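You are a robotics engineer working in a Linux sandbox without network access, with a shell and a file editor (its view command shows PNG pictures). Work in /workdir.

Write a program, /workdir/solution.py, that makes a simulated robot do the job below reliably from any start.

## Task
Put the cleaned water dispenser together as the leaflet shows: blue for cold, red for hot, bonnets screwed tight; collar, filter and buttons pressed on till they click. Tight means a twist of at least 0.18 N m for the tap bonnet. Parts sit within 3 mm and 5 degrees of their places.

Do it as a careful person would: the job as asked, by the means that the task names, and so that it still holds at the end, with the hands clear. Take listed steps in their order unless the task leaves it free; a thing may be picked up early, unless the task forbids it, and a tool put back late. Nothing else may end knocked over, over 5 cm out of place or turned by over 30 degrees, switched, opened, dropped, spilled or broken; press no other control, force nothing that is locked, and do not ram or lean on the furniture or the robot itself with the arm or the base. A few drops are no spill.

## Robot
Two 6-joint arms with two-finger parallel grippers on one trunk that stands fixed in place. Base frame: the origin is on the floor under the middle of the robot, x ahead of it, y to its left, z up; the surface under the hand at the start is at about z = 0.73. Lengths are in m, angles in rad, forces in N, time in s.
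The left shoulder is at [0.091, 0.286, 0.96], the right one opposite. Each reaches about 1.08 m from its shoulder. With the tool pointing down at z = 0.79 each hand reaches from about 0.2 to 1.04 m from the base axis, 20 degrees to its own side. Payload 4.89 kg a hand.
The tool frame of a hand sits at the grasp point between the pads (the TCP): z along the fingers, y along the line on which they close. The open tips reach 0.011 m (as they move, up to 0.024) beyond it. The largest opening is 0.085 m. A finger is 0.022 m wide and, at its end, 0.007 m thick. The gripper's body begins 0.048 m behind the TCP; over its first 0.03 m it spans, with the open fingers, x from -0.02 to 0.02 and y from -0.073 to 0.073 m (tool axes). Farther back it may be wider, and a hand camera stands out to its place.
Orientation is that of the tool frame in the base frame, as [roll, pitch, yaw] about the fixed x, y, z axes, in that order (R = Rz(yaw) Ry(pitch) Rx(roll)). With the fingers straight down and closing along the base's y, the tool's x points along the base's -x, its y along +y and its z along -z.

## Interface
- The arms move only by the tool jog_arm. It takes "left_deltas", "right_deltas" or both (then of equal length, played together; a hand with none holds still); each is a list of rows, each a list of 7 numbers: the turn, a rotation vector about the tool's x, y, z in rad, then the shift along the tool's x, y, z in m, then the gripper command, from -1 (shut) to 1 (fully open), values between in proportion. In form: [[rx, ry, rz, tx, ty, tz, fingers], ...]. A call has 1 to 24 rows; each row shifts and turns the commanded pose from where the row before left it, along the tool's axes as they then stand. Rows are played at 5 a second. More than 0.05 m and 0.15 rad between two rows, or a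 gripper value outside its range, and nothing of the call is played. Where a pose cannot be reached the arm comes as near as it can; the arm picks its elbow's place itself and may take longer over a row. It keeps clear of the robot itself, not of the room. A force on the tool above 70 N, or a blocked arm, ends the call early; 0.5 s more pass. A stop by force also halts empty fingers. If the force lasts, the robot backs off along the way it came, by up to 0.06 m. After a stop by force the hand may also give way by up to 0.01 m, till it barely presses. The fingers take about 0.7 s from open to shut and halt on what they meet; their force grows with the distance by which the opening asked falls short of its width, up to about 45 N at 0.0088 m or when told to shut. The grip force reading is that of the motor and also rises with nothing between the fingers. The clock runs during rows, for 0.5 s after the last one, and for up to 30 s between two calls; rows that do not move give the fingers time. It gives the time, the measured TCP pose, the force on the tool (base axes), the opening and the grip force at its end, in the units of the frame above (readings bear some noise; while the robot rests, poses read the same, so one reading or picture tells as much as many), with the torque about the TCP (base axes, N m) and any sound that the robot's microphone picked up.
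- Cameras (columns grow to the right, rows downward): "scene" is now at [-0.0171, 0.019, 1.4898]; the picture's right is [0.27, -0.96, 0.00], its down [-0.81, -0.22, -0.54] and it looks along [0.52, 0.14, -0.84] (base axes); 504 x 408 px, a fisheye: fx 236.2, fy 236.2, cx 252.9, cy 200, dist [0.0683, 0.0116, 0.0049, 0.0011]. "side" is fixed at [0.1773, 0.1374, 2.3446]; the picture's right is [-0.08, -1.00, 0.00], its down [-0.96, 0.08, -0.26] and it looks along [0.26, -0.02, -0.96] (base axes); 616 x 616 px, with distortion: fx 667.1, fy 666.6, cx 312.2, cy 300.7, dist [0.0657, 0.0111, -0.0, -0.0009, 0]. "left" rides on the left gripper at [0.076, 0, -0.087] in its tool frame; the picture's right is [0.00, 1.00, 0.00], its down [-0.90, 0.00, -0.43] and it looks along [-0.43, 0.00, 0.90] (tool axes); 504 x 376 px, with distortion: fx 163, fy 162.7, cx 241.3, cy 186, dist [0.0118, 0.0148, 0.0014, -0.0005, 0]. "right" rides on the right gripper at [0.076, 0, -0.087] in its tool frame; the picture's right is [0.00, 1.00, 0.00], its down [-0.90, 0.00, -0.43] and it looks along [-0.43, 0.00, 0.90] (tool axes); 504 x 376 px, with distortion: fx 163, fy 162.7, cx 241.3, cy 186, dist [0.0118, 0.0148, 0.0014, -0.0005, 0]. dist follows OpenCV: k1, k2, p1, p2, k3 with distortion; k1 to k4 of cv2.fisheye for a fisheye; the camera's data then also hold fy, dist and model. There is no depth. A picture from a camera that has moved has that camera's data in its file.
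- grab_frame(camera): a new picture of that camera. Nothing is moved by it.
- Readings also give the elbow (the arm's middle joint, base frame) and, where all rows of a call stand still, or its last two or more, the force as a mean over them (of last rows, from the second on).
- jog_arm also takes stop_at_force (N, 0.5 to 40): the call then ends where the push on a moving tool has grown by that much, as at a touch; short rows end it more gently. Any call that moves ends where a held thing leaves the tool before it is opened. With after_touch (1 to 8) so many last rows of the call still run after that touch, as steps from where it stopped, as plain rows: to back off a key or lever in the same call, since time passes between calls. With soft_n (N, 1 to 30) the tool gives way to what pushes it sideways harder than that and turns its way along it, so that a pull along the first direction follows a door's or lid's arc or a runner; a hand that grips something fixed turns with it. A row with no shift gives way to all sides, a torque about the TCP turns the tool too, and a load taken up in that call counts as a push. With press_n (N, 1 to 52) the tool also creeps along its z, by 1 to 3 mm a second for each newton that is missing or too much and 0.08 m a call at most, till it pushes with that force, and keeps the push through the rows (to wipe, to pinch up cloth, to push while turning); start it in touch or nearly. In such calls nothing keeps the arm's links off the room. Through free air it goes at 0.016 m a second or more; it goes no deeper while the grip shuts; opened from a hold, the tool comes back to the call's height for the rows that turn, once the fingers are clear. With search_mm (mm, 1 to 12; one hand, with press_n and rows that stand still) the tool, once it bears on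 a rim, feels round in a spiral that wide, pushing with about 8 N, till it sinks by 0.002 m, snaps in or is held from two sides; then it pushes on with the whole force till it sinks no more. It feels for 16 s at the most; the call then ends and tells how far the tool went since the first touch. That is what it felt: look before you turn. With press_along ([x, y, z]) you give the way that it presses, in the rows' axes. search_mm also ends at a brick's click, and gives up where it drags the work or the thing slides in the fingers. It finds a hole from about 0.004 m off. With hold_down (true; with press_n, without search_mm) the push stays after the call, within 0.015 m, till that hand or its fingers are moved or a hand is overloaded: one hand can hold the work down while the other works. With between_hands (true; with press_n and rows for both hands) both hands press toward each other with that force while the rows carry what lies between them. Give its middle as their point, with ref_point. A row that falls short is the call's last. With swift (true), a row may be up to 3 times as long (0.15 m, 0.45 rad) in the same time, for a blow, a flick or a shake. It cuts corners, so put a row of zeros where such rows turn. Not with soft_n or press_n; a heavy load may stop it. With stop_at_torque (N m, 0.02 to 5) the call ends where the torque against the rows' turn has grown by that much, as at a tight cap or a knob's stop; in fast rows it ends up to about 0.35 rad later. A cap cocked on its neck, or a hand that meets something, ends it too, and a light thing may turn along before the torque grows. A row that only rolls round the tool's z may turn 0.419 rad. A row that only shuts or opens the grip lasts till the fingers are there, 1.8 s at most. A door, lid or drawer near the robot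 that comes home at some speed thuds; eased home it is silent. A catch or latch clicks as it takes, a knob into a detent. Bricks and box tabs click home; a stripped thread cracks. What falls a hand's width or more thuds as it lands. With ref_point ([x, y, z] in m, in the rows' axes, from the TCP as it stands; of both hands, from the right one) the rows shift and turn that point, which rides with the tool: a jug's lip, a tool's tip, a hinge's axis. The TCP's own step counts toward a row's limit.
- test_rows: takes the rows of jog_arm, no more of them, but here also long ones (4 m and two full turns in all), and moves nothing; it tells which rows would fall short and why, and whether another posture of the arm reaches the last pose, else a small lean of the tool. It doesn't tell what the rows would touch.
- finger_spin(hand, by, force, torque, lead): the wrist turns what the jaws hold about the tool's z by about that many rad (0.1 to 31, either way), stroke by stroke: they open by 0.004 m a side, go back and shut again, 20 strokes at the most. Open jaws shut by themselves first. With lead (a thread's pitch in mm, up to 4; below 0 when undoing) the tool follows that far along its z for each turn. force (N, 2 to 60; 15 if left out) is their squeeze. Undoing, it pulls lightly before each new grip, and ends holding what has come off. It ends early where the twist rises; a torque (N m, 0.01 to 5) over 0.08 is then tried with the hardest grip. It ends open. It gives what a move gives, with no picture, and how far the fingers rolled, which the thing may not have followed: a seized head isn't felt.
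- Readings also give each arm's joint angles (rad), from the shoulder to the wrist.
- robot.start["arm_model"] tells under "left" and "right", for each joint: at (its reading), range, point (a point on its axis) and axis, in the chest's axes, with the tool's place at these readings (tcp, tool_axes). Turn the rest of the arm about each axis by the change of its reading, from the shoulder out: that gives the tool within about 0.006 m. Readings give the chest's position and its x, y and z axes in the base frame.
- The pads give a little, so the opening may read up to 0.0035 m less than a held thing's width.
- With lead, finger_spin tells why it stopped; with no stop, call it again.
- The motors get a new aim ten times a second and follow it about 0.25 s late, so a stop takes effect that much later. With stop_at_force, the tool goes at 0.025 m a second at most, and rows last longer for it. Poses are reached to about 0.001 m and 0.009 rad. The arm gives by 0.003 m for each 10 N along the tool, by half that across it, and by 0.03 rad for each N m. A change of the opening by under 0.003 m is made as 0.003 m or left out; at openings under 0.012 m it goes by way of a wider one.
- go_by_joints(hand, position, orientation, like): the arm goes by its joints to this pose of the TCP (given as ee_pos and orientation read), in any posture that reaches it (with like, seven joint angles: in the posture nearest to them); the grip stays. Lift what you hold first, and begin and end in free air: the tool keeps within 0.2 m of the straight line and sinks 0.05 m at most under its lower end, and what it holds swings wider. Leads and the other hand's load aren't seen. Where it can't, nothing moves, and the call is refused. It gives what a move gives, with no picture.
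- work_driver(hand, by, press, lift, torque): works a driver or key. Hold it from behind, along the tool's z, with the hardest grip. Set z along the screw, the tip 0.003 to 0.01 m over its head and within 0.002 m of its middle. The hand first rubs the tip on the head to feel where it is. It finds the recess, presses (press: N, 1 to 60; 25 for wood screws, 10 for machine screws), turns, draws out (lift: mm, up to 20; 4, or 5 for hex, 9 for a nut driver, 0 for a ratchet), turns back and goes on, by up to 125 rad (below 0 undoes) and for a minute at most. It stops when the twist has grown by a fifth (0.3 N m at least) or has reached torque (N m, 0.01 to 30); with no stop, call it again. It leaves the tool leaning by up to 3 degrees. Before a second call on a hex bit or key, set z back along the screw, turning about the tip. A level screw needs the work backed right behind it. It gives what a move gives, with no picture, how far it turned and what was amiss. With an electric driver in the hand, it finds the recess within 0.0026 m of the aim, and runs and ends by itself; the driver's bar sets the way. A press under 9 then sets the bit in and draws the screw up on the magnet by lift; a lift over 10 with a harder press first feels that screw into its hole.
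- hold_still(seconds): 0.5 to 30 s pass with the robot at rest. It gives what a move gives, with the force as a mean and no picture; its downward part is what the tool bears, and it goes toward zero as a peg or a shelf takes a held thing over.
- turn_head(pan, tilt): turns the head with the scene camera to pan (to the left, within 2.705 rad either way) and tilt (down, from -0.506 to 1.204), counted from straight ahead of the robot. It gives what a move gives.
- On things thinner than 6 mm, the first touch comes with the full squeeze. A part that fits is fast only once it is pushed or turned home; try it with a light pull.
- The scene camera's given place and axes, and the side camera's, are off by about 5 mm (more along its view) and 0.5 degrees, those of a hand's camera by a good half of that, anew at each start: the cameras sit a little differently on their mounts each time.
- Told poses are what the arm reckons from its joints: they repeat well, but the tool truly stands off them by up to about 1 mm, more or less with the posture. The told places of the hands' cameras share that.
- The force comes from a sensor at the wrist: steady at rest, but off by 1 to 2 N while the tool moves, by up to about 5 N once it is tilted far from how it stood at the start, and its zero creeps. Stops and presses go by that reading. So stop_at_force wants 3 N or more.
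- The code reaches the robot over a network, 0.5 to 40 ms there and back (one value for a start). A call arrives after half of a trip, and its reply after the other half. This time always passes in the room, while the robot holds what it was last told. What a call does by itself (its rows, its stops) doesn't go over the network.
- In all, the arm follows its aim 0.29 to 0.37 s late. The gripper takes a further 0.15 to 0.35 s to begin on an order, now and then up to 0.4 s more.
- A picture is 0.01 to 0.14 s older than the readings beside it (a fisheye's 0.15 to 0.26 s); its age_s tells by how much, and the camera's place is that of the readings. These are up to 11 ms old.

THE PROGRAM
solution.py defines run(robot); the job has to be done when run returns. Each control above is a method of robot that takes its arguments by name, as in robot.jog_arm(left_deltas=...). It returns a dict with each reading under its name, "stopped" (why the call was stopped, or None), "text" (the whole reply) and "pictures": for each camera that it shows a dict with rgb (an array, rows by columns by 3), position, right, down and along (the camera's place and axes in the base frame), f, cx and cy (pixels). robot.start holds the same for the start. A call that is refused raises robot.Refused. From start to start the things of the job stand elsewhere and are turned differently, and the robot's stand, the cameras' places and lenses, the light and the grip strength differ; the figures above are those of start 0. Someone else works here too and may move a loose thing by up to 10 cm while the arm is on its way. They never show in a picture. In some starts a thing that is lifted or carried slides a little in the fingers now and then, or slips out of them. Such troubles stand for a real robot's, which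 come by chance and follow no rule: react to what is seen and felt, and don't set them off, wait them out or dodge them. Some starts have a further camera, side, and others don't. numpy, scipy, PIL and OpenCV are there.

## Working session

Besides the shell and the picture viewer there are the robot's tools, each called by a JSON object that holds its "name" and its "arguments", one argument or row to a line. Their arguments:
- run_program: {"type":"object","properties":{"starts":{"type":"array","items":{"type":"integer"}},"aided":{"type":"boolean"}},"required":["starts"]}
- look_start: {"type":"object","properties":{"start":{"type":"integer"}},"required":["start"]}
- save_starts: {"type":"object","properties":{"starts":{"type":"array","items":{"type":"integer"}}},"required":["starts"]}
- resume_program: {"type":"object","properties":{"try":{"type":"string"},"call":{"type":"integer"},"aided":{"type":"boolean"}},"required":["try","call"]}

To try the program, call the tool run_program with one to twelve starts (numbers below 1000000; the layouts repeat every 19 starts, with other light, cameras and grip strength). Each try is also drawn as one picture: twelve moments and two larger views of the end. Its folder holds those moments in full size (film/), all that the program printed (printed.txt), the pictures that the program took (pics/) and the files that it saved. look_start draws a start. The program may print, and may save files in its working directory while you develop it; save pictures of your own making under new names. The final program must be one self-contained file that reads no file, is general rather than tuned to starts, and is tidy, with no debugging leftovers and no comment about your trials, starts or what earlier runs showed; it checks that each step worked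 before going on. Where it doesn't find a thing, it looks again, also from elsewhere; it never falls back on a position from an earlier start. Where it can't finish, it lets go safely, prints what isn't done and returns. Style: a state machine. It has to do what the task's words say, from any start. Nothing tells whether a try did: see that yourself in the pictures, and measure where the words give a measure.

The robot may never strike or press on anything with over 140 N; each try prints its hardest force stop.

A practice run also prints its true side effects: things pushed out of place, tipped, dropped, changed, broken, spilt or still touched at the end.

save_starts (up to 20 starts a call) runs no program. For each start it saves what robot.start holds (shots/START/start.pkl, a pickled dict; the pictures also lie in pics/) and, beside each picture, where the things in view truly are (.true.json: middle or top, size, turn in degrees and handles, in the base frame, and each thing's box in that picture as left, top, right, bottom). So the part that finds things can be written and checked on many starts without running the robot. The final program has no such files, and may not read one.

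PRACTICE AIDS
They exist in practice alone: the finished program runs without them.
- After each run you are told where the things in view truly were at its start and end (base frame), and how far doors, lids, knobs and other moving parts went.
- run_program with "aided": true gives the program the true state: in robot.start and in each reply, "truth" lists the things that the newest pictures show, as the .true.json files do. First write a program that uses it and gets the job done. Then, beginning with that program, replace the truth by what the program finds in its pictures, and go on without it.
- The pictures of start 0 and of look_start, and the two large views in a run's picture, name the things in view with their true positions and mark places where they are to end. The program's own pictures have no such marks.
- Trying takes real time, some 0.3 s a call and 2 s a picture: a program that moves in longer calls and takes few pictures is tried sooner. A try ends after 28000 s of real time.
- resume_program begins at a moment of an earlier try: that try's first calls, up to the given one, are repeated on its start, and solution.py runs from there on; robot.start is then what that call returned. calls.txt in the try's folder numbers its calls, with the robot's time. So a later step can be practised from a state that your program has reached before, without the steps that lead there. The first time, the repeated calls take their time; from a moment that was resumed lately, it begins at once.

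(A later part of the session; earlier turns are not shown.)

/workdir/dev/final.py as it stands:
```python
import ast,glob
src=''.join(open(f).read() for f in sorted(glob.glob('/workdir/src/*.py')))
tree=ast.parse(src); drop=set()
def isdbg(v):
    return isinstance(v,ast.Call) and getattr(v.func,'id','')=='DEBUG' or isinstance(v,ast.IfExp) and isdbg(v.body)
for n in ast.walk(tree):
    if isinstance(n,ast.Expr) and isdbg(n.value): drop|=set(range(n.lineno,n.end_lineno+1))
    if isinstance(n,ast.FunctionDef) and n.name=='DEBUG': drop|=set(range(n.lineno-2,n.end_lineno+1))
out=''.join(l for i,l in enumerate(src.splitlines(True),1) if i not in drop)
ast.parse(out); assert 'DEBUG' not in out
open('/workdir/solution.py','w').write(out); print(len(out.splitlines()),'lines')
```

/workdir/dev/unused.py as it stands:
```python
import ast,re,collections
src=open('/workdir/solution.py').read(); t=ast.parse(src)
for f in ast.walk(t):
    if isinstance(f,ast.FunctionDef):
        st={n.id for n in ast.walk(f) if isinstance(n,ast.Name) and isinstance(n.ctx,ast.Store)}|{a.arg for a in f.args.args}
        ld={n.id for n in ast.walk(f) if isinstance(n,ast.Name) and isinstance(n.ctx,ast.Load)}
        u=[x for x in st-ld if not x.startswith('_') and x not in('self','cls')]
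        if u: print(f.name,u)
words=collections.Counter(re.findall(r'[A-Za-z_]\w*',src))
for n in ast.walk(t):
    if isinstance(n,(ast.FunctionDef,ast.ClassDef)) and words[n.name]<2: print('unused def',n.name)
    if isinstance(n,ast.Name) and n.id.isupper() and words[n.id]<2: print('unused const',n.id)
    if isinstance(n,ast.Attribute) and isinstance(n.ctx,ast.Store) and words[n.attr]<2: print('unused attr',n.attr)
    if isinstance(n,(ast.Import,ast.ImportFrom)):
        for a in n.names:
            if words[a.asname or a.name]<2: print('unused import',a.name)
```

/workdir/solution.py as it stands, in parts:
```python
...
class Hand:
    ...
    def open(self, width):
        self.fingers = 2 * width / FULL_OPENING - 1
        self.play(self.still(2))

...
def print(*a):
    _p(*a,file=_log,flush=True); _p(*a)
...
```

```bash
cd /workdir; cp bak/final_v6.py solution.py; head -70 runs/058_start260/log.txt | cut -c1-230; du -sh .
```

```text
   calibrated 0.78
   calibrated 0.77
SEARCHED t 537 views 18 parts 9 D err None ['gri 0.89', 'pan 0.83', 'but 0.81', 'bon 0.81', 'bon 0.79', 'but 0.75', 'val97 0.63', 'spr 0.44', 'spr 0.39'] {'left': array([-3.1, -0.9,  0.4,  3.2, -1.8, -3. ]), 'right': array([-0.3, 
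   shove right [-60.2  63. ] [ -91.1 -142.    22.8] [-24.1  41.8   0. ]
   in shove call 36 pic 18 at t 581 D [-113.1 -105.3   22.8] w 0.0 []
   dispenser [ 0.2 -0.1  0. ] 0.02 1159 0.77
SEARCHED t 658 views 12 parts 9 D err None ['pan 0.85', 'gri 0.81', 'bon 0.80', 'but 0.78', 'bon 0.77', 'but 0.72', 'val97 0.65', 'spr 0.37', 'spr 0.34'] {'left': array([-3.1, -0.9,  0.4,  3.2, -1.8, -3. ]), 'right': array([-0.3, 
   shove left [-30.2 -28.6] [-117.9  -33.3   28.5] [  0.  -56.3   0. ]
   in shove call 65 pic 30 at t 683 D [-118.5  -84.7   27.7] w 0.0 []
   dispenser [ 0.1 -0.   0. ] 0.02 1159 0.78
SEARCHED t 758 views 12 parts 9 D err None ['pan 0.83', 'gri 0.82', 'bon 0.78', 'but 0.77', 'bon 0.76', 'but 0.74', 'val97 0.53', 'spr 0.40', 'spr 0.36'] {'left': array([-3.1, -0.9,  0.4,  3.2, -1.8, -3. ]), 'right': array([-0.3, 
hot valve t 785 cpu 39 left cost 5.7 lean -15 -15 SPOT valve [62.2 -5.8] tilt 97 -> [62.5 23.6] tilt 97 w 18
   follow [1.2 0.2 0. ] 33 0.91 err None 
   follow [ 0.4 -0.   0. ] 36 0.64 err None 
hot valve: the fingers met something
   in grasp call 96 pic 44 at t 791 D [-138.1  -94.9   34.9] w 0.032 []
   dispenser [-0.  -0.1  0. ] 0.02 1076 0.78
SEARCHED t 863 views 12 parts 9 D err None ['pan 0.86', 'bon 0.83', 'gri 0.80', 'but 0.72', 'but 0.72', 'bon 0.71', 'val97 0.61', 'spr 0.35', 'spr 0.34'] {'left': array([-3.1, -0.9,  0.4,  3.2, -1.8, -3. ]), 'right': array([-0.3, 
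hot valve t 888 cpu 50 left cost 7.9 lean -15 -15 SPOT valve [62.2 -5.9] tilt 97 -> [62.5 23.6] tilt 97 w 18
   follow [0.6 1.3 0. ] 33 0.94 err None 
   follow [0.3 0.1 0. ] 36 0.81 err None 
hot valve: the fingers met something
   in grasp call 129 pic 58 at t 898 D [-139.3  -94.6   33.1] w 0.0316 []
   dispenser [0.1 0.2 0. ] 0.0 1178 0.79
SEARCHED t 967 views 12 parts 9 D err None ['bon 0.83', 'pan 0.81', 'gri 0.80', 'but 0.78', 'bon 0.78', 'but 0.71', 'val97 0.63', 'spr 0.35', 'spr 0.31'] {'left': array([-3.1, -0.9,  0.4,  3.2, -1.8, -3. ]), 'right': array([-0.3, 
hot valve t 994 cpu 61 left cost 5.6 lean -15 -15 SPOT valve [62.2 -5.9] tilt 97 -> [62.5 23.6] tilt 97 w 18
   follow [1. 1. 0.] 33 0.88 err None 
   follow [0.1 0.2 0. ] 36 0.81 err None 
hot valve t 1029 cpu 62 left cost 2.7 lean 47 -50 SPOT valve [65.1 24.9] tilt 97 -> [45. 10.] tilt 0 w 7
   follow [-0.4 -0.   0. ] 42 1.0 err None 
   follow [-0.   0.1  0. ] 53 1.0 err None 
hot valve t 1060 cpu 63 left cost 0.7 lean 10 10 
   follow [10.2  7.9  0. ] 14 1.0 err None 
hot valve t 1063 cpu 64 left cost 0.7 lean 10 10 
   follow [-0.4 -0.3  0. ] 19 1.0 err None 
   follow [-0.3  0.4  0. ] 22 1.0 err None 
   dispenser [ 0.1 -0.3  0. ] -0.05 91 0.93
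   down 29.8 [-0.5  0.1  0.8]
   search stopped in row 5 (left hand): it sank and bears again, or is held from two sides; the commanded pose is now the measured one
   down -0.1 [-0.3 -0.1  3.6]
   seated 16 0.85
cold spring t 1121 cpu 65 right cost 1.5 lean 20 20 
   follow [1.4 0.7 0. ] 16 0.75 err None 
   follow [0.8 0.2 0. ] 20 0.65 err None 
   dispenser [-1.3  3.   0. ] 0.24 83 0.95
   down 34.9 [ 0.  -1.8  1.6]
   search None
   down 34.9 [-0.1 -1.6  2.1]
   aside [-2.5  0. ]
   down 34.8 [-1.  -1.9  2.5]
   search None
   down 34.8 [-0.5 -1.8  1.9]
   aside [2.5 0. ]
   down 34.7 [ 0.2 -1.7  2. ]
   search None
   down 34.0 [-0.4 -1.5  1.9]
   aside [0. 2.]
   down -0.2 [-0.3 -1.8  0.8]
   coils 0.69
hot spring t 1255 cpu 66 right cost 2.2 lean 20 20 
   follow [-0.1  4.1  0. ] 16 0.69 err None 
   follow [ 0.2 -0.1  0. ] 20 0.85 err None 
   dispenser [-0.4 -0.3  0. ] -0.02 103 0.84
   down 34.7 [-0.6 -1.2  1.4]
   search None
   down 34.6 [-0.2 -1.2  0.8]
   aside [-2.5  0. ]
   down 34.8 [-0.5 -0.9  0.4]
   search None
   down 35.1 [-0.9 -0.8  1.5]
769M	.
```

View /workdir/runs/058_start260/film.png

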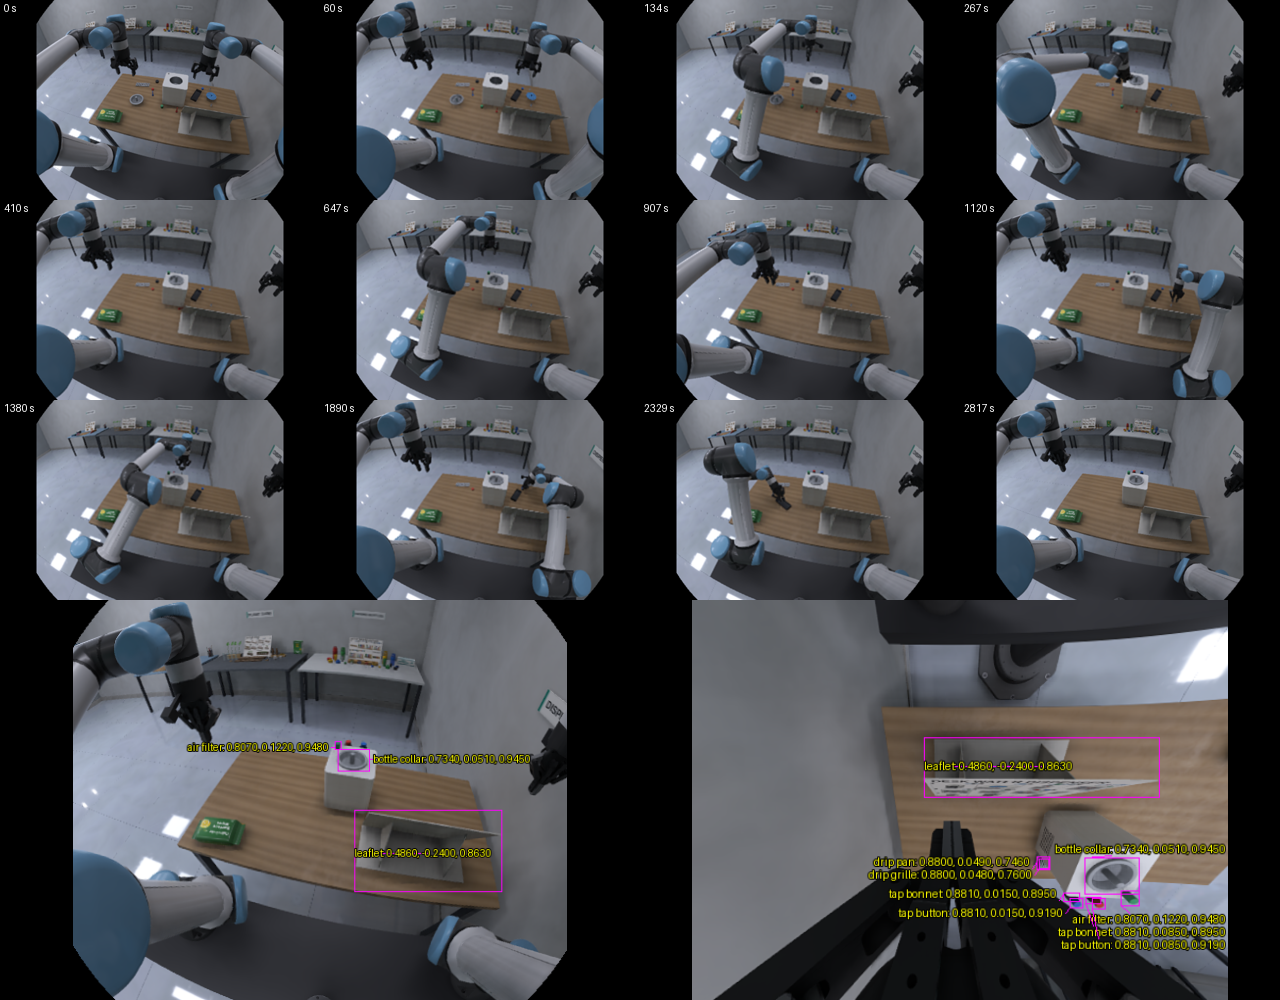

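```bash
cd /workdir && rm -rf runs/058_start260/pics runs/058_start260/*.pkl runs/057_start260/pics; python dev/final.py && cp solution.py bak/final_v7.py && cp -r src bak/src_v14 && diff bak/final_v6.py solution.py; grep -c DEBUG solution.py; python dev/unused.py; awk 'length>120' solution.py | wc -l; python -c "import ast;ast.parse(open('solution.py').read())"; du -sh .
```

```text
2216 lines
815,816c815,816
<     def shoves(self, part):
<         """Side, first pose and shift, best first, for shut fingers to push the part out into the open."""
---
>     def shoves(self, part, most):
>         """Side, first pose and shift, best first, for shut fingers to push the part up to `most` toward the open."""
818,819c818,819
<         for shift in self.ways_out(part):
<             ahead, options = shift / length(shift), []
---
>         for way in self.ways_out(part):
>             ahead, shift, options = way / length(way), way * min(1.0, most / length(way)), []
1626a1627
> SHOVES = (0.3, 0.04, 0.01, 0.001)  # how far a part is pushed at one go: the first of these for which there is room
1841,1843c1842,1844
<         """The part lies where the fingers cannot get round it, so they push it out into the open."""
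<         for self.world.clutter.trim in TRIMS[:3]:
<             for side, pose, shift in itertools.islice(self.planner.shoves(self.part), 8):
---
>         """The part lies where the fingers cannot get round it, so they push it into the open, if need be by stages."""
>         for most, self.world.clutter.trim in itertools.product(SHOVES, TRIMS[:3]):
>             for side, pose, shift in itertools.islice(self.planner.shoves(self.part, most), 8):
0
unused def __matmul__
0
688M	.
```

{"name": "run_program", "arguments": {
  "starts": [273,274,275,276,277,278,279,280,281,282,283,284]
}}

```text
start 273: the program ran to its end; ended at 1670 s after 786 calls; force stops 0; side effects: none; picture: runs/059_start273/film.png
truly, at the start (base frame, m): tank baffle middle [0.66, 0.293, 0.756], turned 148.0 degrees; tap valve middle [0.426, 0.194, 0.759], turned 152.0 degrees; tap spring middle [0.576, 0.153, 0.742], turned -45.0 degrees; tap valve middle [0.53, 0.404, 0.759], turned 135.0 degrees; tap spring middle [0.441, 0.141, 0.742], turned -76.0 degrees; drip pan middle [0.506, 0.188, 0.742], turned -90.0 degrees; drip grille middle [0.433, -0.216, 0.741], turned 77.0 degrees; bottle collar middle [0.584, -0.24, 0.758], turned -155.0 degrees; tap bonnet middle [0.385, -0.021, 0.74], turned -36.0 degrees; tap button middle [0.394, 0.101, 0.738], turned -153.0 degrees; tap bonnet middle [0.452, -0.419, 0.74], turned -38.0 degrees; tap button middle [0.661, 0.171, 0.738], turned -141.0 degrees; desk water dispenser middle [0.57, 0.0, 0.837], turned -90.0 degrees; leaflet middle [0.91, 0.306, 0.863], turned -96.0 degrees
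truly, at the end (base frame, m): tank baffle middle [0.618, 0.001, 0.886], turned 153.0 degrees; tap valve middle [0.47, 0.035, 0.891], turned 168.0 degrees; tap spring middle [0.47, -0.034, 0.888], turned 4.0 degrees; tap valve middle [0.469, -0.034, 0.891], turned 137.0 degrees; tap spring middle [0.47, 0.036, 0.888], turned -69.0 degrees; drip pan middle [0.47, 0.0, 0.746], turned 90.0 degrees; drip grille middle [0.47, -0.001, 0.76], turned -90.0 degrees; bottle collar middle [0.617, 0.0, 0.945], turned -163.0 degrees; air filter middle [0.545, -0.072, 0.948], turned 72.0 degrees; tap bonnet middle [0.47, 0.035, 0.895], turned -56.0 degrees; tap button middle [0.47, 0.035, 0.919], turned -154.0 degrees; tap bonnet middle [0.47, -0.035, 0.895], turned -26.0 degrees; tap button middle [0.469, -0.034, 0.919], turned -106.0 degrees
hot valve: it slipped out of the fingers
drip pan: it does not find the rail
The dispenser is put together.

start 274: the program ran to its end; ended at 1412 s after 621 calls; force stops 0; side effects: none; picture: runs/059_start274/film.png
truly, at the start (base frame, m): tank baffle middle [0.635, 0.306, 0.756], turned -86.0 degrees; tap valve middle [0.586, -0.057, 0.759], turned 42.0 degrees; tap valve middle [0.545, 0.361, 0.759], turned 152.0 degrees; tap spring middle [0.497, 0.271, 0.742], turned 110.0 degrees; drip pan middle [0.442, 0.49, 0.742], turned -106.0 degrees; drip grille middle [0.418, -0.148, 0.741], turned -97.0 degrees; bottle collar middle [0.75, -0.183, 0.758], turned -91.0 degrees; air filter middle [0.561, -0.263, 0.743], turned 21.0 degrees; tap bonnet middle [0.593, -0.11, 0.74], turned 174.0 degrees; tap button middle [0.446, 0.281, 0.738], turned -171.0 degrees; tap bonnet middle [0.496, -0.197,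 0.74], turned -40.0 degrees; tap button middle [0.417, -0.299, 0.738], turned 22.0 degrees; desk water dispenser middle [0.57, 0.1, 0.837], turned -90.0 degrees; leaflet middle [0.853, 0.488, 0.863], turned -79.0 degrees
truly, at the end (base frame, m): tank baffle middle [0.618, 0.1, 0.886], turned -81.0 degrees; tap valve middle [0.47, 0.134, 0.891], turned -2.0 degrees; tap valve middle [0.469, 0.064, 0.891], turned 147.0 degrees; tap spring middle [0.47, 0.134, 0.888], turned 118.0 degrees; drip pan middle [0.47, 0.098, 0.746], turned 90.0 degrees; drip grille middle [0.469, 0.098, 0.76], turned 91.0 degrees; bottle collar middle [0.617, 0.1, 0.945], turned -90.0 degrees; air filter middle [0.545, 0.028, 0.948], turned 24.0 degrees; tap bonnet middle [0.47, 0.134, 0.895], turned -174.0 degrees; tap button middle [0.47, 0.134, 0.919], turned -177.0 degrees; tap bonnet middle [0.47, 0.064, 0.895], turned -29.0 degrees; tap button middle [0.469, 0.064, 0.919], turned 23.0 degrees
The dispenser is put together.

start 275: the program ran to its end; ended at 1291 s after 585 calls; force stops 0; side effects: none; picture: runs/059_start275/film.png
truly, at the start (base frame, m): tank baffle middle [0.612, 0.352, 0.756], turned -122.0 degrees; tap valve middle [0.55, -0.278, 0.759], turned -152.0 degrees; tap spring middle [0.482, 0.49, 0.742], turned 16.0 degrees; tap valve middle [0.412, 0.52, 0.759], turned -43.0 degrees; tap spring middle [0.634, 0.244, 0.742], turned -126.0 degrees; drip pan middle [0.413, 0.329, 0.742], turned -80.0 degrees; drip grille middle [0.418, -0.162, 0.741], turned -90.0 degrees; bottle collar middle [0.673, -0.214, 0.758], turned -172.0 degrees; air filter middle [0.693, -0.08, 0.743], turned -175.0 degrees; tap bonnet middle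 [0.589, -0.072, 0.74], turned -175.0 degrees; tap button middle [0.511, 0.262, 0.738], turned -79.0 degrees; tap bonnet middle [0.479, -0.09, 0.74], turned 9.0 degrees; tap button middle [0.485, -0.18, 0.738], turned 176.0 degrees; desk water dispenser middle [0.57, 0.1, 0.837], turned -90.0 degrees; leaflet middle [0.832, 0.481, 0.863], turned -94.0 degrees
truly, at the end (base frame, m): tank baffle middle [0.616, 0.099, 0.886], turned -124.0 degrees; tap valve middle [0.467, 0.133, 0.891], turned -153.0 degrees; tap spring middle [0.468, 0.132, 0.888], turned 25.0 degrees; tap valve middle [0.468, 0.063, 0.891], turned -57.0 degrees; tap spring middle [0.469, 0.062, 0.888], turned -56.0 degrees; drip pan middle [0.469, 0.097, 0.746], turned 91.0 degrees; drip grille middle [0.468, 0.096, 0.76], turned 91.0 degrees; bottle collar middle [0.615, 0.1, 0.945], turned -168.0 degrees; air filter middle [0.544, 0.027, 0.948], turned 150.0 degrees; tap bonnet middle [0.469, 0.063, 0.895], turned 162.0 degrees; tap button middle [0.467, 0.133, 0.919], turned -56.0 degrees; tap bonnet middle [0.468, 0.133, 0.895], turned 19.0 degrees; tap button middle [0.468, 0.063, 0.919], turned 179.0 degrees
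The dispenser is put together.

start 276: the program ran to its end; ended at 1267 s after 580 calls; force stops 0; side effects: none; picture: runs/059_start276/film.png
truly, at the start (base frame, m): tank baffle middle [0.594, 0.197, 0.756], turned -67.0 degrees; tap valve middle [0.805, -0.178, 0.759], turned -30.0 degrees; tap spring middle [0.32, 0.311, 0.742], turned 68.0 degrees; tap valve middle [0.545, 0.104, 0.759], turned 106.0 degrees; tap spring middle [0.735, 0.051, 0.742], turned 155.0 degrees; drip pan middle [0.444, 0.164, 0.742], turned 128.0 degrees; drip grille middle [0.408, -0.258, 0.741], turned 94.0 degrees; bottle collar middle [0.619, -0.439, 0.758], turned 19.0 degrees; air filter middle [0.639, -0.207, 0.743], turned -34.0 degrees; tap bonnet middle [0.604, -0.282, 0.74], turned 2.0 degrees; tap button middle [0.398, 0.344, 0.738], turned -150.0 degrees; tap bonnet middle [0.456, -0.408, 0.74], turned -52.0 degrees; tap button middle [0.327, -0.131, 0.738], turned 21.0 degrees; desk water dispenser middle [0.52, -0.05, 0.837], turned -90.0 degrees; leaflet middle [0.838, 0.338, 0.863], turned -81.0 degrees
truly, at the end (base frame, m): tank baffle middle [0.568, -0.051, 0.886], turned -65.0 degrees; tap valve middle [0.42, -0.015, 0.891], turned -12.0 degrees; tap spring middle [0.42, -0.085, 0.888], turned 76.0 degrees; tap valve middle [0.42, -0.085, 0.891], turned 161.0 degrees; tap spring middle [0.419, -0.015, 0.888], turned 177.0 degrees; drip pan middle [0.42, -0.051, 0.746], turned 90.0 degrees; drip grille middle [0.421, -0.049, 0.76], turned -90.0 degrees; bottle collar middle [0.567, -0.05, 0.945], turned 20.0 degrees; air filter middle [0.495, -0.122, 0.948], turned -87.0 degrees; tap bonnet middle [0.42, -0.015, 0.895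], turned 11.0 degrees; tap button middle [0.42, -0.015, 0.919], turned -149.0 degrees; tap bonnet middle [0.42, -0.085, 0.895], turned -34.0 degrees; tap button middle [0.42, -0.085, 0.919], turned 33.0 degrees
The dispenser is put together.

start 277: the program ran to its end; ended at 1707 s after 739 calls; force stops 0; side effects: none; picture: runs/059_start277/film.png
truly, at the start (base frame, m): tank baffle middle [0.796, 0.451, 0.756], turned 16.0 degrees; tap valve middle [0.499, 0.194, 0.759], turned 97.0 degrees; tap spring middle [0.74, 0.223, 0.742], turned 147.0 degrees; tap valve middle [0.49, -0.058, 0.759], turned 106.0 degrees; tap spring middle [0.849, 0.039, 0.742], turned 65.0 degrees; drip pan middle [0.585, 0.477, 0.742], turned -33.0 degrees; drip grille middle [0.522, -0.245, 0.741], turned -109.0 degrees; bottle collar middle [0.821, -0.195, 0.758], turned 111.0 degrees; air filter middle [0.944, 0.025, 0.743], turned 46.0 degrees; tap bonnet middle [0.665, -0.316, 0.74], turned 174.0 degrees; tap bonnet middle [0.586, -0.066, 0.74], turned -146.0 degrees; tap button middle [0.505, -0.124, 0.738], turned -137.0 degrees; desk water dispenser middle [0.67, 0.1, 0.837], turned -90.0 degrees
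truly, at the end (base frame, m): tank baffle middle [0.715, 0.1, 0.886], turned 15.0 degrees; tap valve middle [0.569, 0.135, 0.891], turned 93.0 degrees; tap valve middle [0.569, 0.065, 0.891], turned 104.0 degrees; drip pan middle [0.569, 0.1, 0.746], turned 90.0 degrees; drip grille middle [0.57, 0.101, 0.76], turned -90.0 degrees; bottle collar middle [0.716, 0.1, 0.945], turned 102.0 degrees; air filter middle [0.644, 0.028, 0.948], turned 146.0 degrees; tap bonnet middle [0.569, 0.135, 0.895], turned -174.0 degrees; tap button middle [0.569, 0.135, 0.919], turned 16.0 degrees; tap bonnet middle [0.569, 0.065, 0.895], turned -150.0 degrees; tap button middle [0.569, 0.065, 0.919], turned -130.0 degrees
collar: it stops 3 mm too high
The dispenser is put together.

start 278: the program ran to its end; ended at 1402 s after 646 calls; force stops 0; side effects: none; picture: runs/059_start278/film.png
truly, at the start (base frame, m): tank baffle middle [0.705, 0.339, 0.756], turned 141.0 degrees; tap valve middle [0.649, -0.221, 0.759], turned 47.0 degrees; tap spring middle [0.484, 0.235, 0.742], turned -178.0 degrees; tap valve middle [0.622, 0.109, 0.759], turned -34.0 degrees; tap spring middle [0.67, 0.165, 0.742], turned -41.0 degrees; drip pan middle [0.766, 0.145, 0.742], turned 127.0 degrees; drip grille middle [0.639, -0.335, 0.741], turned 91.0 degrees; bottle collar middle [0.822, -0.473, 0.758], turned -78.0 degrees; air filter middle [0.511, -0.301, 0.743], turned -106.0 degrees; tap bonnet middle [0.539, -0.225, 0.74], turned 84.0 degrees; tap button middle [0.578, 0.154, 0.738], turned 128.0 degrees; tap bonnet middle [0.749, -0.197, 0.74], turned -45.0 degrees; tap button middle [0.494, 0.089, 0.738], turned -47.0 degrees; desk water dispenser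 middle [0.67, -0.05, 0.837], turned -90.0 degrees; leaflet middle [0.967, 0.268, 0.863], turned -89.0 degrees
truly, at the end (base frame, m): tank baffle middle [0.717, -0.05, 0.886], turned 141.0 degrees; tap valve middle [0.569, -0.017, 0.891], turned 14.0 degrees; tap spring middle [0.57, -0.088, 0.888], turned -179.0 degrees; tap valve middle [0.57, -0.087, 0.891], turned -11.0 degrees; tap spring middle [0.568, -0.017, 0.888], turned -66.0 degrees; drip pan middle [0.57, -0.052, 0.746], turned -89.0 degrees; drip grille middle [0.571, -0.053, 0.76], turned 91.0 degrees; bottle collar middle [0.716, -0.051, 0.945], turned -77.0 degrees; air filter middle [0.645, -0.123, 0.948], turned -106.0 degrees; tap bonnet middle [0.569, -0.017, 0.895], turned 100.0 degrees; tap button middle [0.569, -0.017, 0.919], turned 132.0 degrees; tap bonnet middle [0.57, -0.087, 0.895], turned -90.0 degrees; tap button middle [0.57, -0.087, 0.919], turned -46.0 degrees
hot button: the part is no longer where it was
The dispenser is put together.

start 279: the program ran to its end; ended at 2600 s after 1161 calls; force stops 0; side effects: none; picture: runs/059_start279/film.png
truly, at the start (base frame, m): tank baffle middle [0.81, -0.297, 0.756], turned -29.0 degrees; tap valve middle [0.719, 0.245, 0.759], turned -164.0 degrees; tap spring middle [0.925, -0.299, 0.742], turned 134.0 degrees; tap valve middle [0.581, 0.006, 0.759], turned 135.0 degrees; tap spring middle [0.713, -0.294, 0.742], turned -79.0 degrees; drip pan middle [0.807, -0.155, 0.742], turned 157.0 degrees; drip grille middle [0.845, 0.388, 0.741], turned 97.0 degrees; bottle collar middle [0.623, 0.368, 0.758], turned 57.0 degrees; air filter middle [0.602, 0.134, 0.743], turned -136.0 degrees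; tap bonnet middle [0.92, 0.253, 0.74], turned -110.0 degrees; tap button middle [0.921, -0.221, 0.738], turned 129.0 degrees; tap bonnet middle [0.965, 0.086, 0.74], turned 57.0 degrees; tap button middle [0.797, 0.267, 0.738], turned 159.0 degrees; leaflet middle [0.488, -0.239, 0.863], turned 89.0 degrees; desk water dispenser middle [0.78, 0.05, 0.837], turned 90.0 degrees; pack of surface wipes middle [0.4, 0.53, 0.756], turned 98.0 degrees
truly, at the end (base frame, m): tank baffle middle [0.74, 0.057, 0.886], turned 126.0 degrees; tap valve middle [0.885, 0.014, 0.891], turned 35.0 degrees; tap spring middle [0.885, 0.015, 0.888], turned -160.0 degrees; tap valve middle [0.889, 0.084, 0.891], turned -154.0 degrees; tap spring middle [0.89, 0.084, 0.888], turned -123.0 degrees; drip pan middle [0.886, 0.048, 0.746], turned -94.0 degrees; drip grille middle [0.885, 0.047, 0.76], turned 87.0 degrees; bottle collar middle [0.74, 0.058, 0.945], turned -111.0 degrees; air filter middle [0.816, 0.125, 0.948], turned 71.0 degrees; tap bonnet middle [0.885, 0.014, 0.895], turned -124.0 degrees; tap button middle [0.885, 0.014, 0.919], turned 31.0 degrees; tap bonnet middle [0.889, 0.084, 0.895], turned -38.0 degrees; tap button middle [0.889, 0.084, 0.919], turned -5.0 degrees
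collar: it slipped out of the fingers
collar: it has slid in the fingers
collar: it stops 4 mm too high
cold spring: it slipped out of the fingers
grille: it slipped out of the fingers
The dispenser is put together.

start 280: the program ran to its end; ended at 1459 s after 707 calls; force stops 0; side effects: none; picture: runs/059_start280/film.png
truly, at the start (base frame, m): tank baffle middle [0.767, 0.301, 0.756], turned 164.0 degrees; tap valve middle [0.546, 0.076, 0.759], turned -28.0 degrees; tap spring middle [0.857, 0.268, 0.742], turned 135.0 degrees; tap valve middle [0.551, -0.182, 0.759], turned -17.0 degrees; tap spring middle [0.708, 0.186, 0.742], turned -13.0 degrees; drip pan middle [0.579, 0.226, 0.742], turned 105.0 degrees; drip grille middle [0.653, -0.296, 0.741], turned 118.0 degrees; bottle collar middle [0.912, -0.391, 0.758], turned 6.0 degrees; air filter middle [0.798, -0.142, 0.743], turned 88.0 degrees; tap bonnet middle [0.907, -0.135, 0.74], turned 66.0 degrees; tap button middle [0.768, 0.403, 0.738], turned 0.0 degrees; tap bonnet middle [0.671, -0.181, 0.74], turned 144.0 degrees; tap button middle [0.533, -0.022, 0.738], turned 104.0 degrees; desk water dispenser middle [0.72, 0.0, 0.837], turned -90.0 degrees
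truly, at the end (base frame, m): tank baffle middle [0.768, 0.0, 0.886], turned 164.0 degrees; tap valve middle [0.619, 0.035, 0.891], turned -45.0 degrees; tap spring middle [0.62, -0.035, 0.888], turned -173.0 degrees; tap valve middle [0.619, -0.035, 0.891], turned -15.0 degrees; tap spring middle [0.62, 0.035, 0.888], turned -38.0 degrees; drip pan middle [0.62, 0.0, 0.746], turned -89.0 degrees; drip grille middle [0.619, 0.001, 0.76], turned -89.0 degrees; bottle collar middle [0.767, 0.0, 0.945], turned 8.0 degrees; air filter middle [0.695, -0.072, 0.948], turned 18.0 degrees; tap bonnet middle [0.62, -0.035, 0.895], turned 71.0 degrees; tap button middle [0.619, 0.035, 0.919], turned 0.0 degrees; tap bonnet middle [0.62, 0.035, 0.895], turned 137.0 degrees; tap button middle [0.619, -0.035, 0.919], turned 73.0 degrees
drip pan: it slipped out of the fingers
grille: it slipped out of the fingers
The dispenser is put together.

start 281: the program ran to its end; ended at 1478 s after 739 calls; force stops 0; side effects: none; picture: runs/059_start281/film.png
truly, at the start (base frame, m): tank baffle middle [0.686, 0.397, 0.756], turned 117.0 degrees; tap valve middle [0.503, -0.234, 0.759], turned 54.0 degrees; tap spring middle [0.613, 0.21, 0.742], turned 92.0 degrees; tap valve middle [0.668, 0.25, 0.759], turned 58.0 degrees; tap spring middle [0.546, 0.157, 0.742], turned -61.0 degrees; drip pan middle [0.477, 0.324, 0.742], turned 110.0 degrees; drip grille middle [0.446, -0.341, 0.741], turned 91.0 degrees; bottle collar middle [0.792, -0.202, 0.758], turned -97.0 degrees; air filter middle [0.443, -0.13, 0.743], turned 154.0 degrees; tap bonnet middle [0.594, -0.317, 0.74], turned -4.0 degrees; tap button middle [0.738, 0.13, 0.738], turned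 105.0 degrees; tap bonnet middle [0.446, -0.183, 0.74], turned 75.0 degrees; tap button middle [0.68, -0.345, 0.738], turned 13.0 degrees; desk water dispenser middle [0.62, 0.0, 0.837], turned -90.0 degrees
truly, at the end (base frame, m): tank baffle middle [0.666, 0.0, 0.886], turned 115.0 degrees; tap valve middle [0.519, 0.035, 0.891], turned 48.0 degrees; tap spring middle [0.518, -0.035, 0.888], turned -91.0 degrees; tap valve middle [0.518, -0.034, 0.891], turned 61.0 degrees; tap spring middle [0.518, 0.036, 0.888], turned -41.0 degrees; drip pan middle [0.52, 0.0, 0.746], turned 90.0 degrees; drip grille middle [0.52, -0.001, 0.76], turned -90.0 degrees; bottle collar middle [0.666, 0.0, 0.945], turned -100.0 degrees; air filter middle [0.594, -0.072, 0.948], turned -137.0 degrees; tap bonnet middle [0.519, 0.036, 0.895], turned 11.0 degrees; tap button middle [0.519, 0.035, 0.919], turned -8.0 degrees; tap bonnet middle [0.519, -0.034, 0.895], turned 94.0 degrees; tap button middle [0.518, -0.034, 0.919], turned 17.0 degrees
cold spring: it slipped out of the fingers
grille: it slipped out of the fingers
The dispenser is put together.

start 282: the program ran to its end; ended at 1257 s after 590 calls; force stops 0; side effects: none; picture: runs/059_start282/film.png
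truly, at the start (base frame, m): tank baffle middle [0.66, 0.366, 0.756], turned 99.0 degrees; tap valve middle [0.44, 0.174, 0.759], turned 96.0 degrees; tap spring middle [0.633, 0.197, 0.742], turned 101.0 degrees; tap valve middle [0.487, -0.087, 0.759], turned -87.0 degrees; tap spring middle [0.346, 0.046, 0.742], turned 120.0 degrees; drip pan middle [0.48, 0.323, 0.742], turned 89.0 degrees; drip grille middle [0.361, -0.257, 0.741], turned -75.0 degrees; bottle collar middle [0.641, -0.148, 0.758], turned -48.0 degrees; air filter middle [0.507, -0.128, 0.743], turned -81.0 degrees; tap bonnet middle [0.491, -0.284, 0.74], turned 36.0 degrees; tap button middle [0.486, 0.434, 0.738], turned -112.0 degrees; tap bonnet middle [0.334, -0.068, 0.74], turned 156.0 degrees; tap button middle [0.432, -0.087, 0.738], turned -11.0 degrees; desk water dispenser middle [0.52, 0.05, 0.837], turned -90.0 degrees
truly, at the end (base frame, m): tank baffle middle [0.567, 0.05, 0.886], turned 98.0 degrees; tap valve middle [0.42, 0.084, 0.891], turned 21.0 degrees; tap spring middle [0.42, 0.015, 0.888], turned 149.0 degrees; tap valve middle [0.419, 0.015, 0.891], turned -165.0 degrees; tap spring middle [0.42, 0.084, 0.888], turned -145.0 degrees; drip pan middle [0.42, 0.049, 0.746], turned -90.0 degrees; drip grille middle [0.421, 0.049, 0.76], turned -90.0 degrees; bottle collar middle [0.567, 0.05, 0.945], turned -47.0 degrees; air filter middle [0.495, -0.022, 0.948], turned -45.0 degrees; tap bonnet middle [0.42, 0.014, 0.895], turned 52.0 degrees; tap button middle [0.42, 0.084, 0.919], turned 177.0 degrees; tap bonnet middle [0.419, 0.084, 0.895], turned 170.0 degrees; tap button middle [0.419, 0.015, 0.919], turned -9.0 degrees
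The dispenser is put together.

start 283: the program ran to its end; ended at 1473 s after 701 calls; force stops 0; side effects: none; picture: runs/059_start283/film.png
truly, at the start (base frame, m): tank baffle middle [0.672, 0.421, 0.756], turned 130.0 degrees; tap valve middle [0.738, -0.101, 0.759], turned -105.0 degrees; tap spring middle [0.639, 0.243, 0.742], turned 42.0 degrees; tap valve middle [0.58, 0.151, 0.759], turned -125.0 degrees; tap spring middle [0.731, 0.229, 0.742], turned -53.0 degrees; drip pan middle [0.457, 0.224, 0.742], turned -118.0 degrees; drip grille middle [0.528, -0.397, 0.741], turned -179.0 degrees; bottle collar middle [0.704, -0.359, 0.758], turned -97.0 degrees; air filter middle [0.456, -0.321, 0.743], turned -91.0 degrees; tap bonnet middle [0.459, -0.188, 0.74], turned -82.0 degrees; tap button middle [0.764, 0.083, 0.738], turned 165.0 degrees; tap bonnet middle [0.382, -0.172, 0.74], turned 169.0 degrees; tap button middle [0.411, -0.374, 0.738], turned 33.0 degrees; desk water dispenser middle [0.57, 0.0, 0.837], turned -90.0 degrees
truly, at the end (base frame, m): tank baffle middle [0.615, 0.0, 0.886], turned 126.0 degrees; tap valve middle [0.469, 0.036, 0.891], turned 108.0 degrees; tap spring middle [0.469, 0.036, 0.888], turned 33.0 degrees; tap valve middle [0.467, -0.033, 0.891], turned -68.0 degrees; tap spring middle [0.468, -0.033, 0.888], turned -37.0 degrees; drip pan middle [0.469, 0.002, 0.746], turned 89.0 degrees; drip grille middle [0.468, 0.001, 0.76], turned 90.0 degrees; bottle collar middle [0.615, 0.0, 0.945], turned -99.0 degrees; air filter middle [0.543, -0.071, 0.948], turned -94.0 degrees; tap bonnet middle [0.468, -0.033, 0.895], turned -62.0 degrees; tap button middle [0.469, 0.036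, 0.919], turned -164.0 degrees; tap bonnet middle [0.469, 0.037, 0.895], turned -179.0 degrees; tap button middle [0.467, -0.033, 0.919], turned 41.0 degrees
cold bonnet: the part is no longer where it was
cold button: it slipped out of the fingers
The dispenser is put together.

start 284: the program ran to its end; ended at 1637 s after 778 calls; force stops 0; side effects: none; picture: runs/059_start284/film.png
truly, at the start (base frame, m): tank baffle middle [0.79, 0.225, 0.756], turned 97.0 degrees; tap valve middle [0.859, 0.058, 0.759], turned -34.0 degrees; tap spring middle [0.517, 0.093, 0.742], turned -92.0 degrees; tap valve middle [0.686, 0.202, 0.759], turned 145.0 degrees; tap spring middle [0.589, 0.184, 0.742], turned -7.0 degrees; drip pan middle [0.508, 0.327, 0.742], turned -87.0 degrees; drip grille middle [0.549, -0.324, 0.741], turned 105.0 degrees; bottle collar middle [0.767, -0.408, 0.758], turned 75.0 degrees; air filter middle [0.881, -0.101, 0.743], turned -88.0 degrees; tap bonnet middle [0.689, -0.265, 0.74], turned 161.0 degrees; tap button middle [0.689, 0.262, 0.738], turned -166.0 degrees; tap bonnet middle [0.641, -0.379, 0.74], turned 91.0 degrees; tap button middle [0.62, -0.196, 0.738], turned -89.0 degrees; desk water dispenser middle [0.67, -0.05, 0.837], turned -90.0 degrees
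truly, at the end (base frame, m): tank baffle middle [0.717, -0.049, 0.886], turned 104.0 degrees; tap valve middle [0.57, -0.015, 0.891], turned -101.0 degrees; tap spring middle [0.57, -0.086, 0.888], turned -85.0 degrees; tap valve middle [0.57, -0.085, 0.891], turned 149.0 degrees; tap spring middle [0.571, -0.016, 0.888], turned 4.0 degrees; drip pan middle [0.569, -0.05, 0.746], turned 90.0 degrees; drip grille middle [0.568, -0.05, 0.76], turned -90.0 degrees; bottle collar middle [0.717, -0.05, 0.945], turned 76.0 degrees; air filter middle [0.645, -0.122, 0.948], turned -23.0 degrees; tap bonnet middle [0.57, -0.015, 0.895], turned 179.0 degrees; tap button middle [0.57, -0.015, 0.919], turned -57.0 degrees; tap bonnet middle [0.57, -0.085, 0.895], turned 101.0 degrees; tap button middle [0.57, -0.085, 0.919], turned -35.0 degrees
cold valve: it slipped out of the fingers
cold button: it slipped out of the fingers
The dispenser is put together.
```

```bash
cd /workdir; cmp solution.py bak/final_v7.py && echo same; for s in 273 275 276 278 280 281 282 283 284; do rm -rf runs/059_start$s/pics; done; du -sh .; python - <<'E'
import os,cv2,numpy as np
def sheet(s,lo,hi,out):
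    n=sorted((f for f in os.listdir(f'runs/059_start{s}/pics') if f.endswith('.png') and not f.startswith('000')),key=lambda f:int(f.split('_')[0]))
    print(s,len(n))
    ims=[]
    for f in n[lo:hi]:
        im=cv2.imread(f'runs/059_start{s}/pics/{f}')[50:290,110:380]
        cv2.putText(im,f[:-4],(4,16),0,.55,(0,255,255),1); ims.append(im)
    while len(ims)%7: ims.append(np.zeros_like(ims[0]))
    cv2.imwrite(out,np.vstack([np.hstack(ims[i:i+7]) for i in range(0,len(ims),7)]))
sheet(274,36,57,'/tmp/s274.png')
sheet(277,50,78,'/tmp/s277.png')
E
```

```text
same
817M	.
274 72
277 87
```

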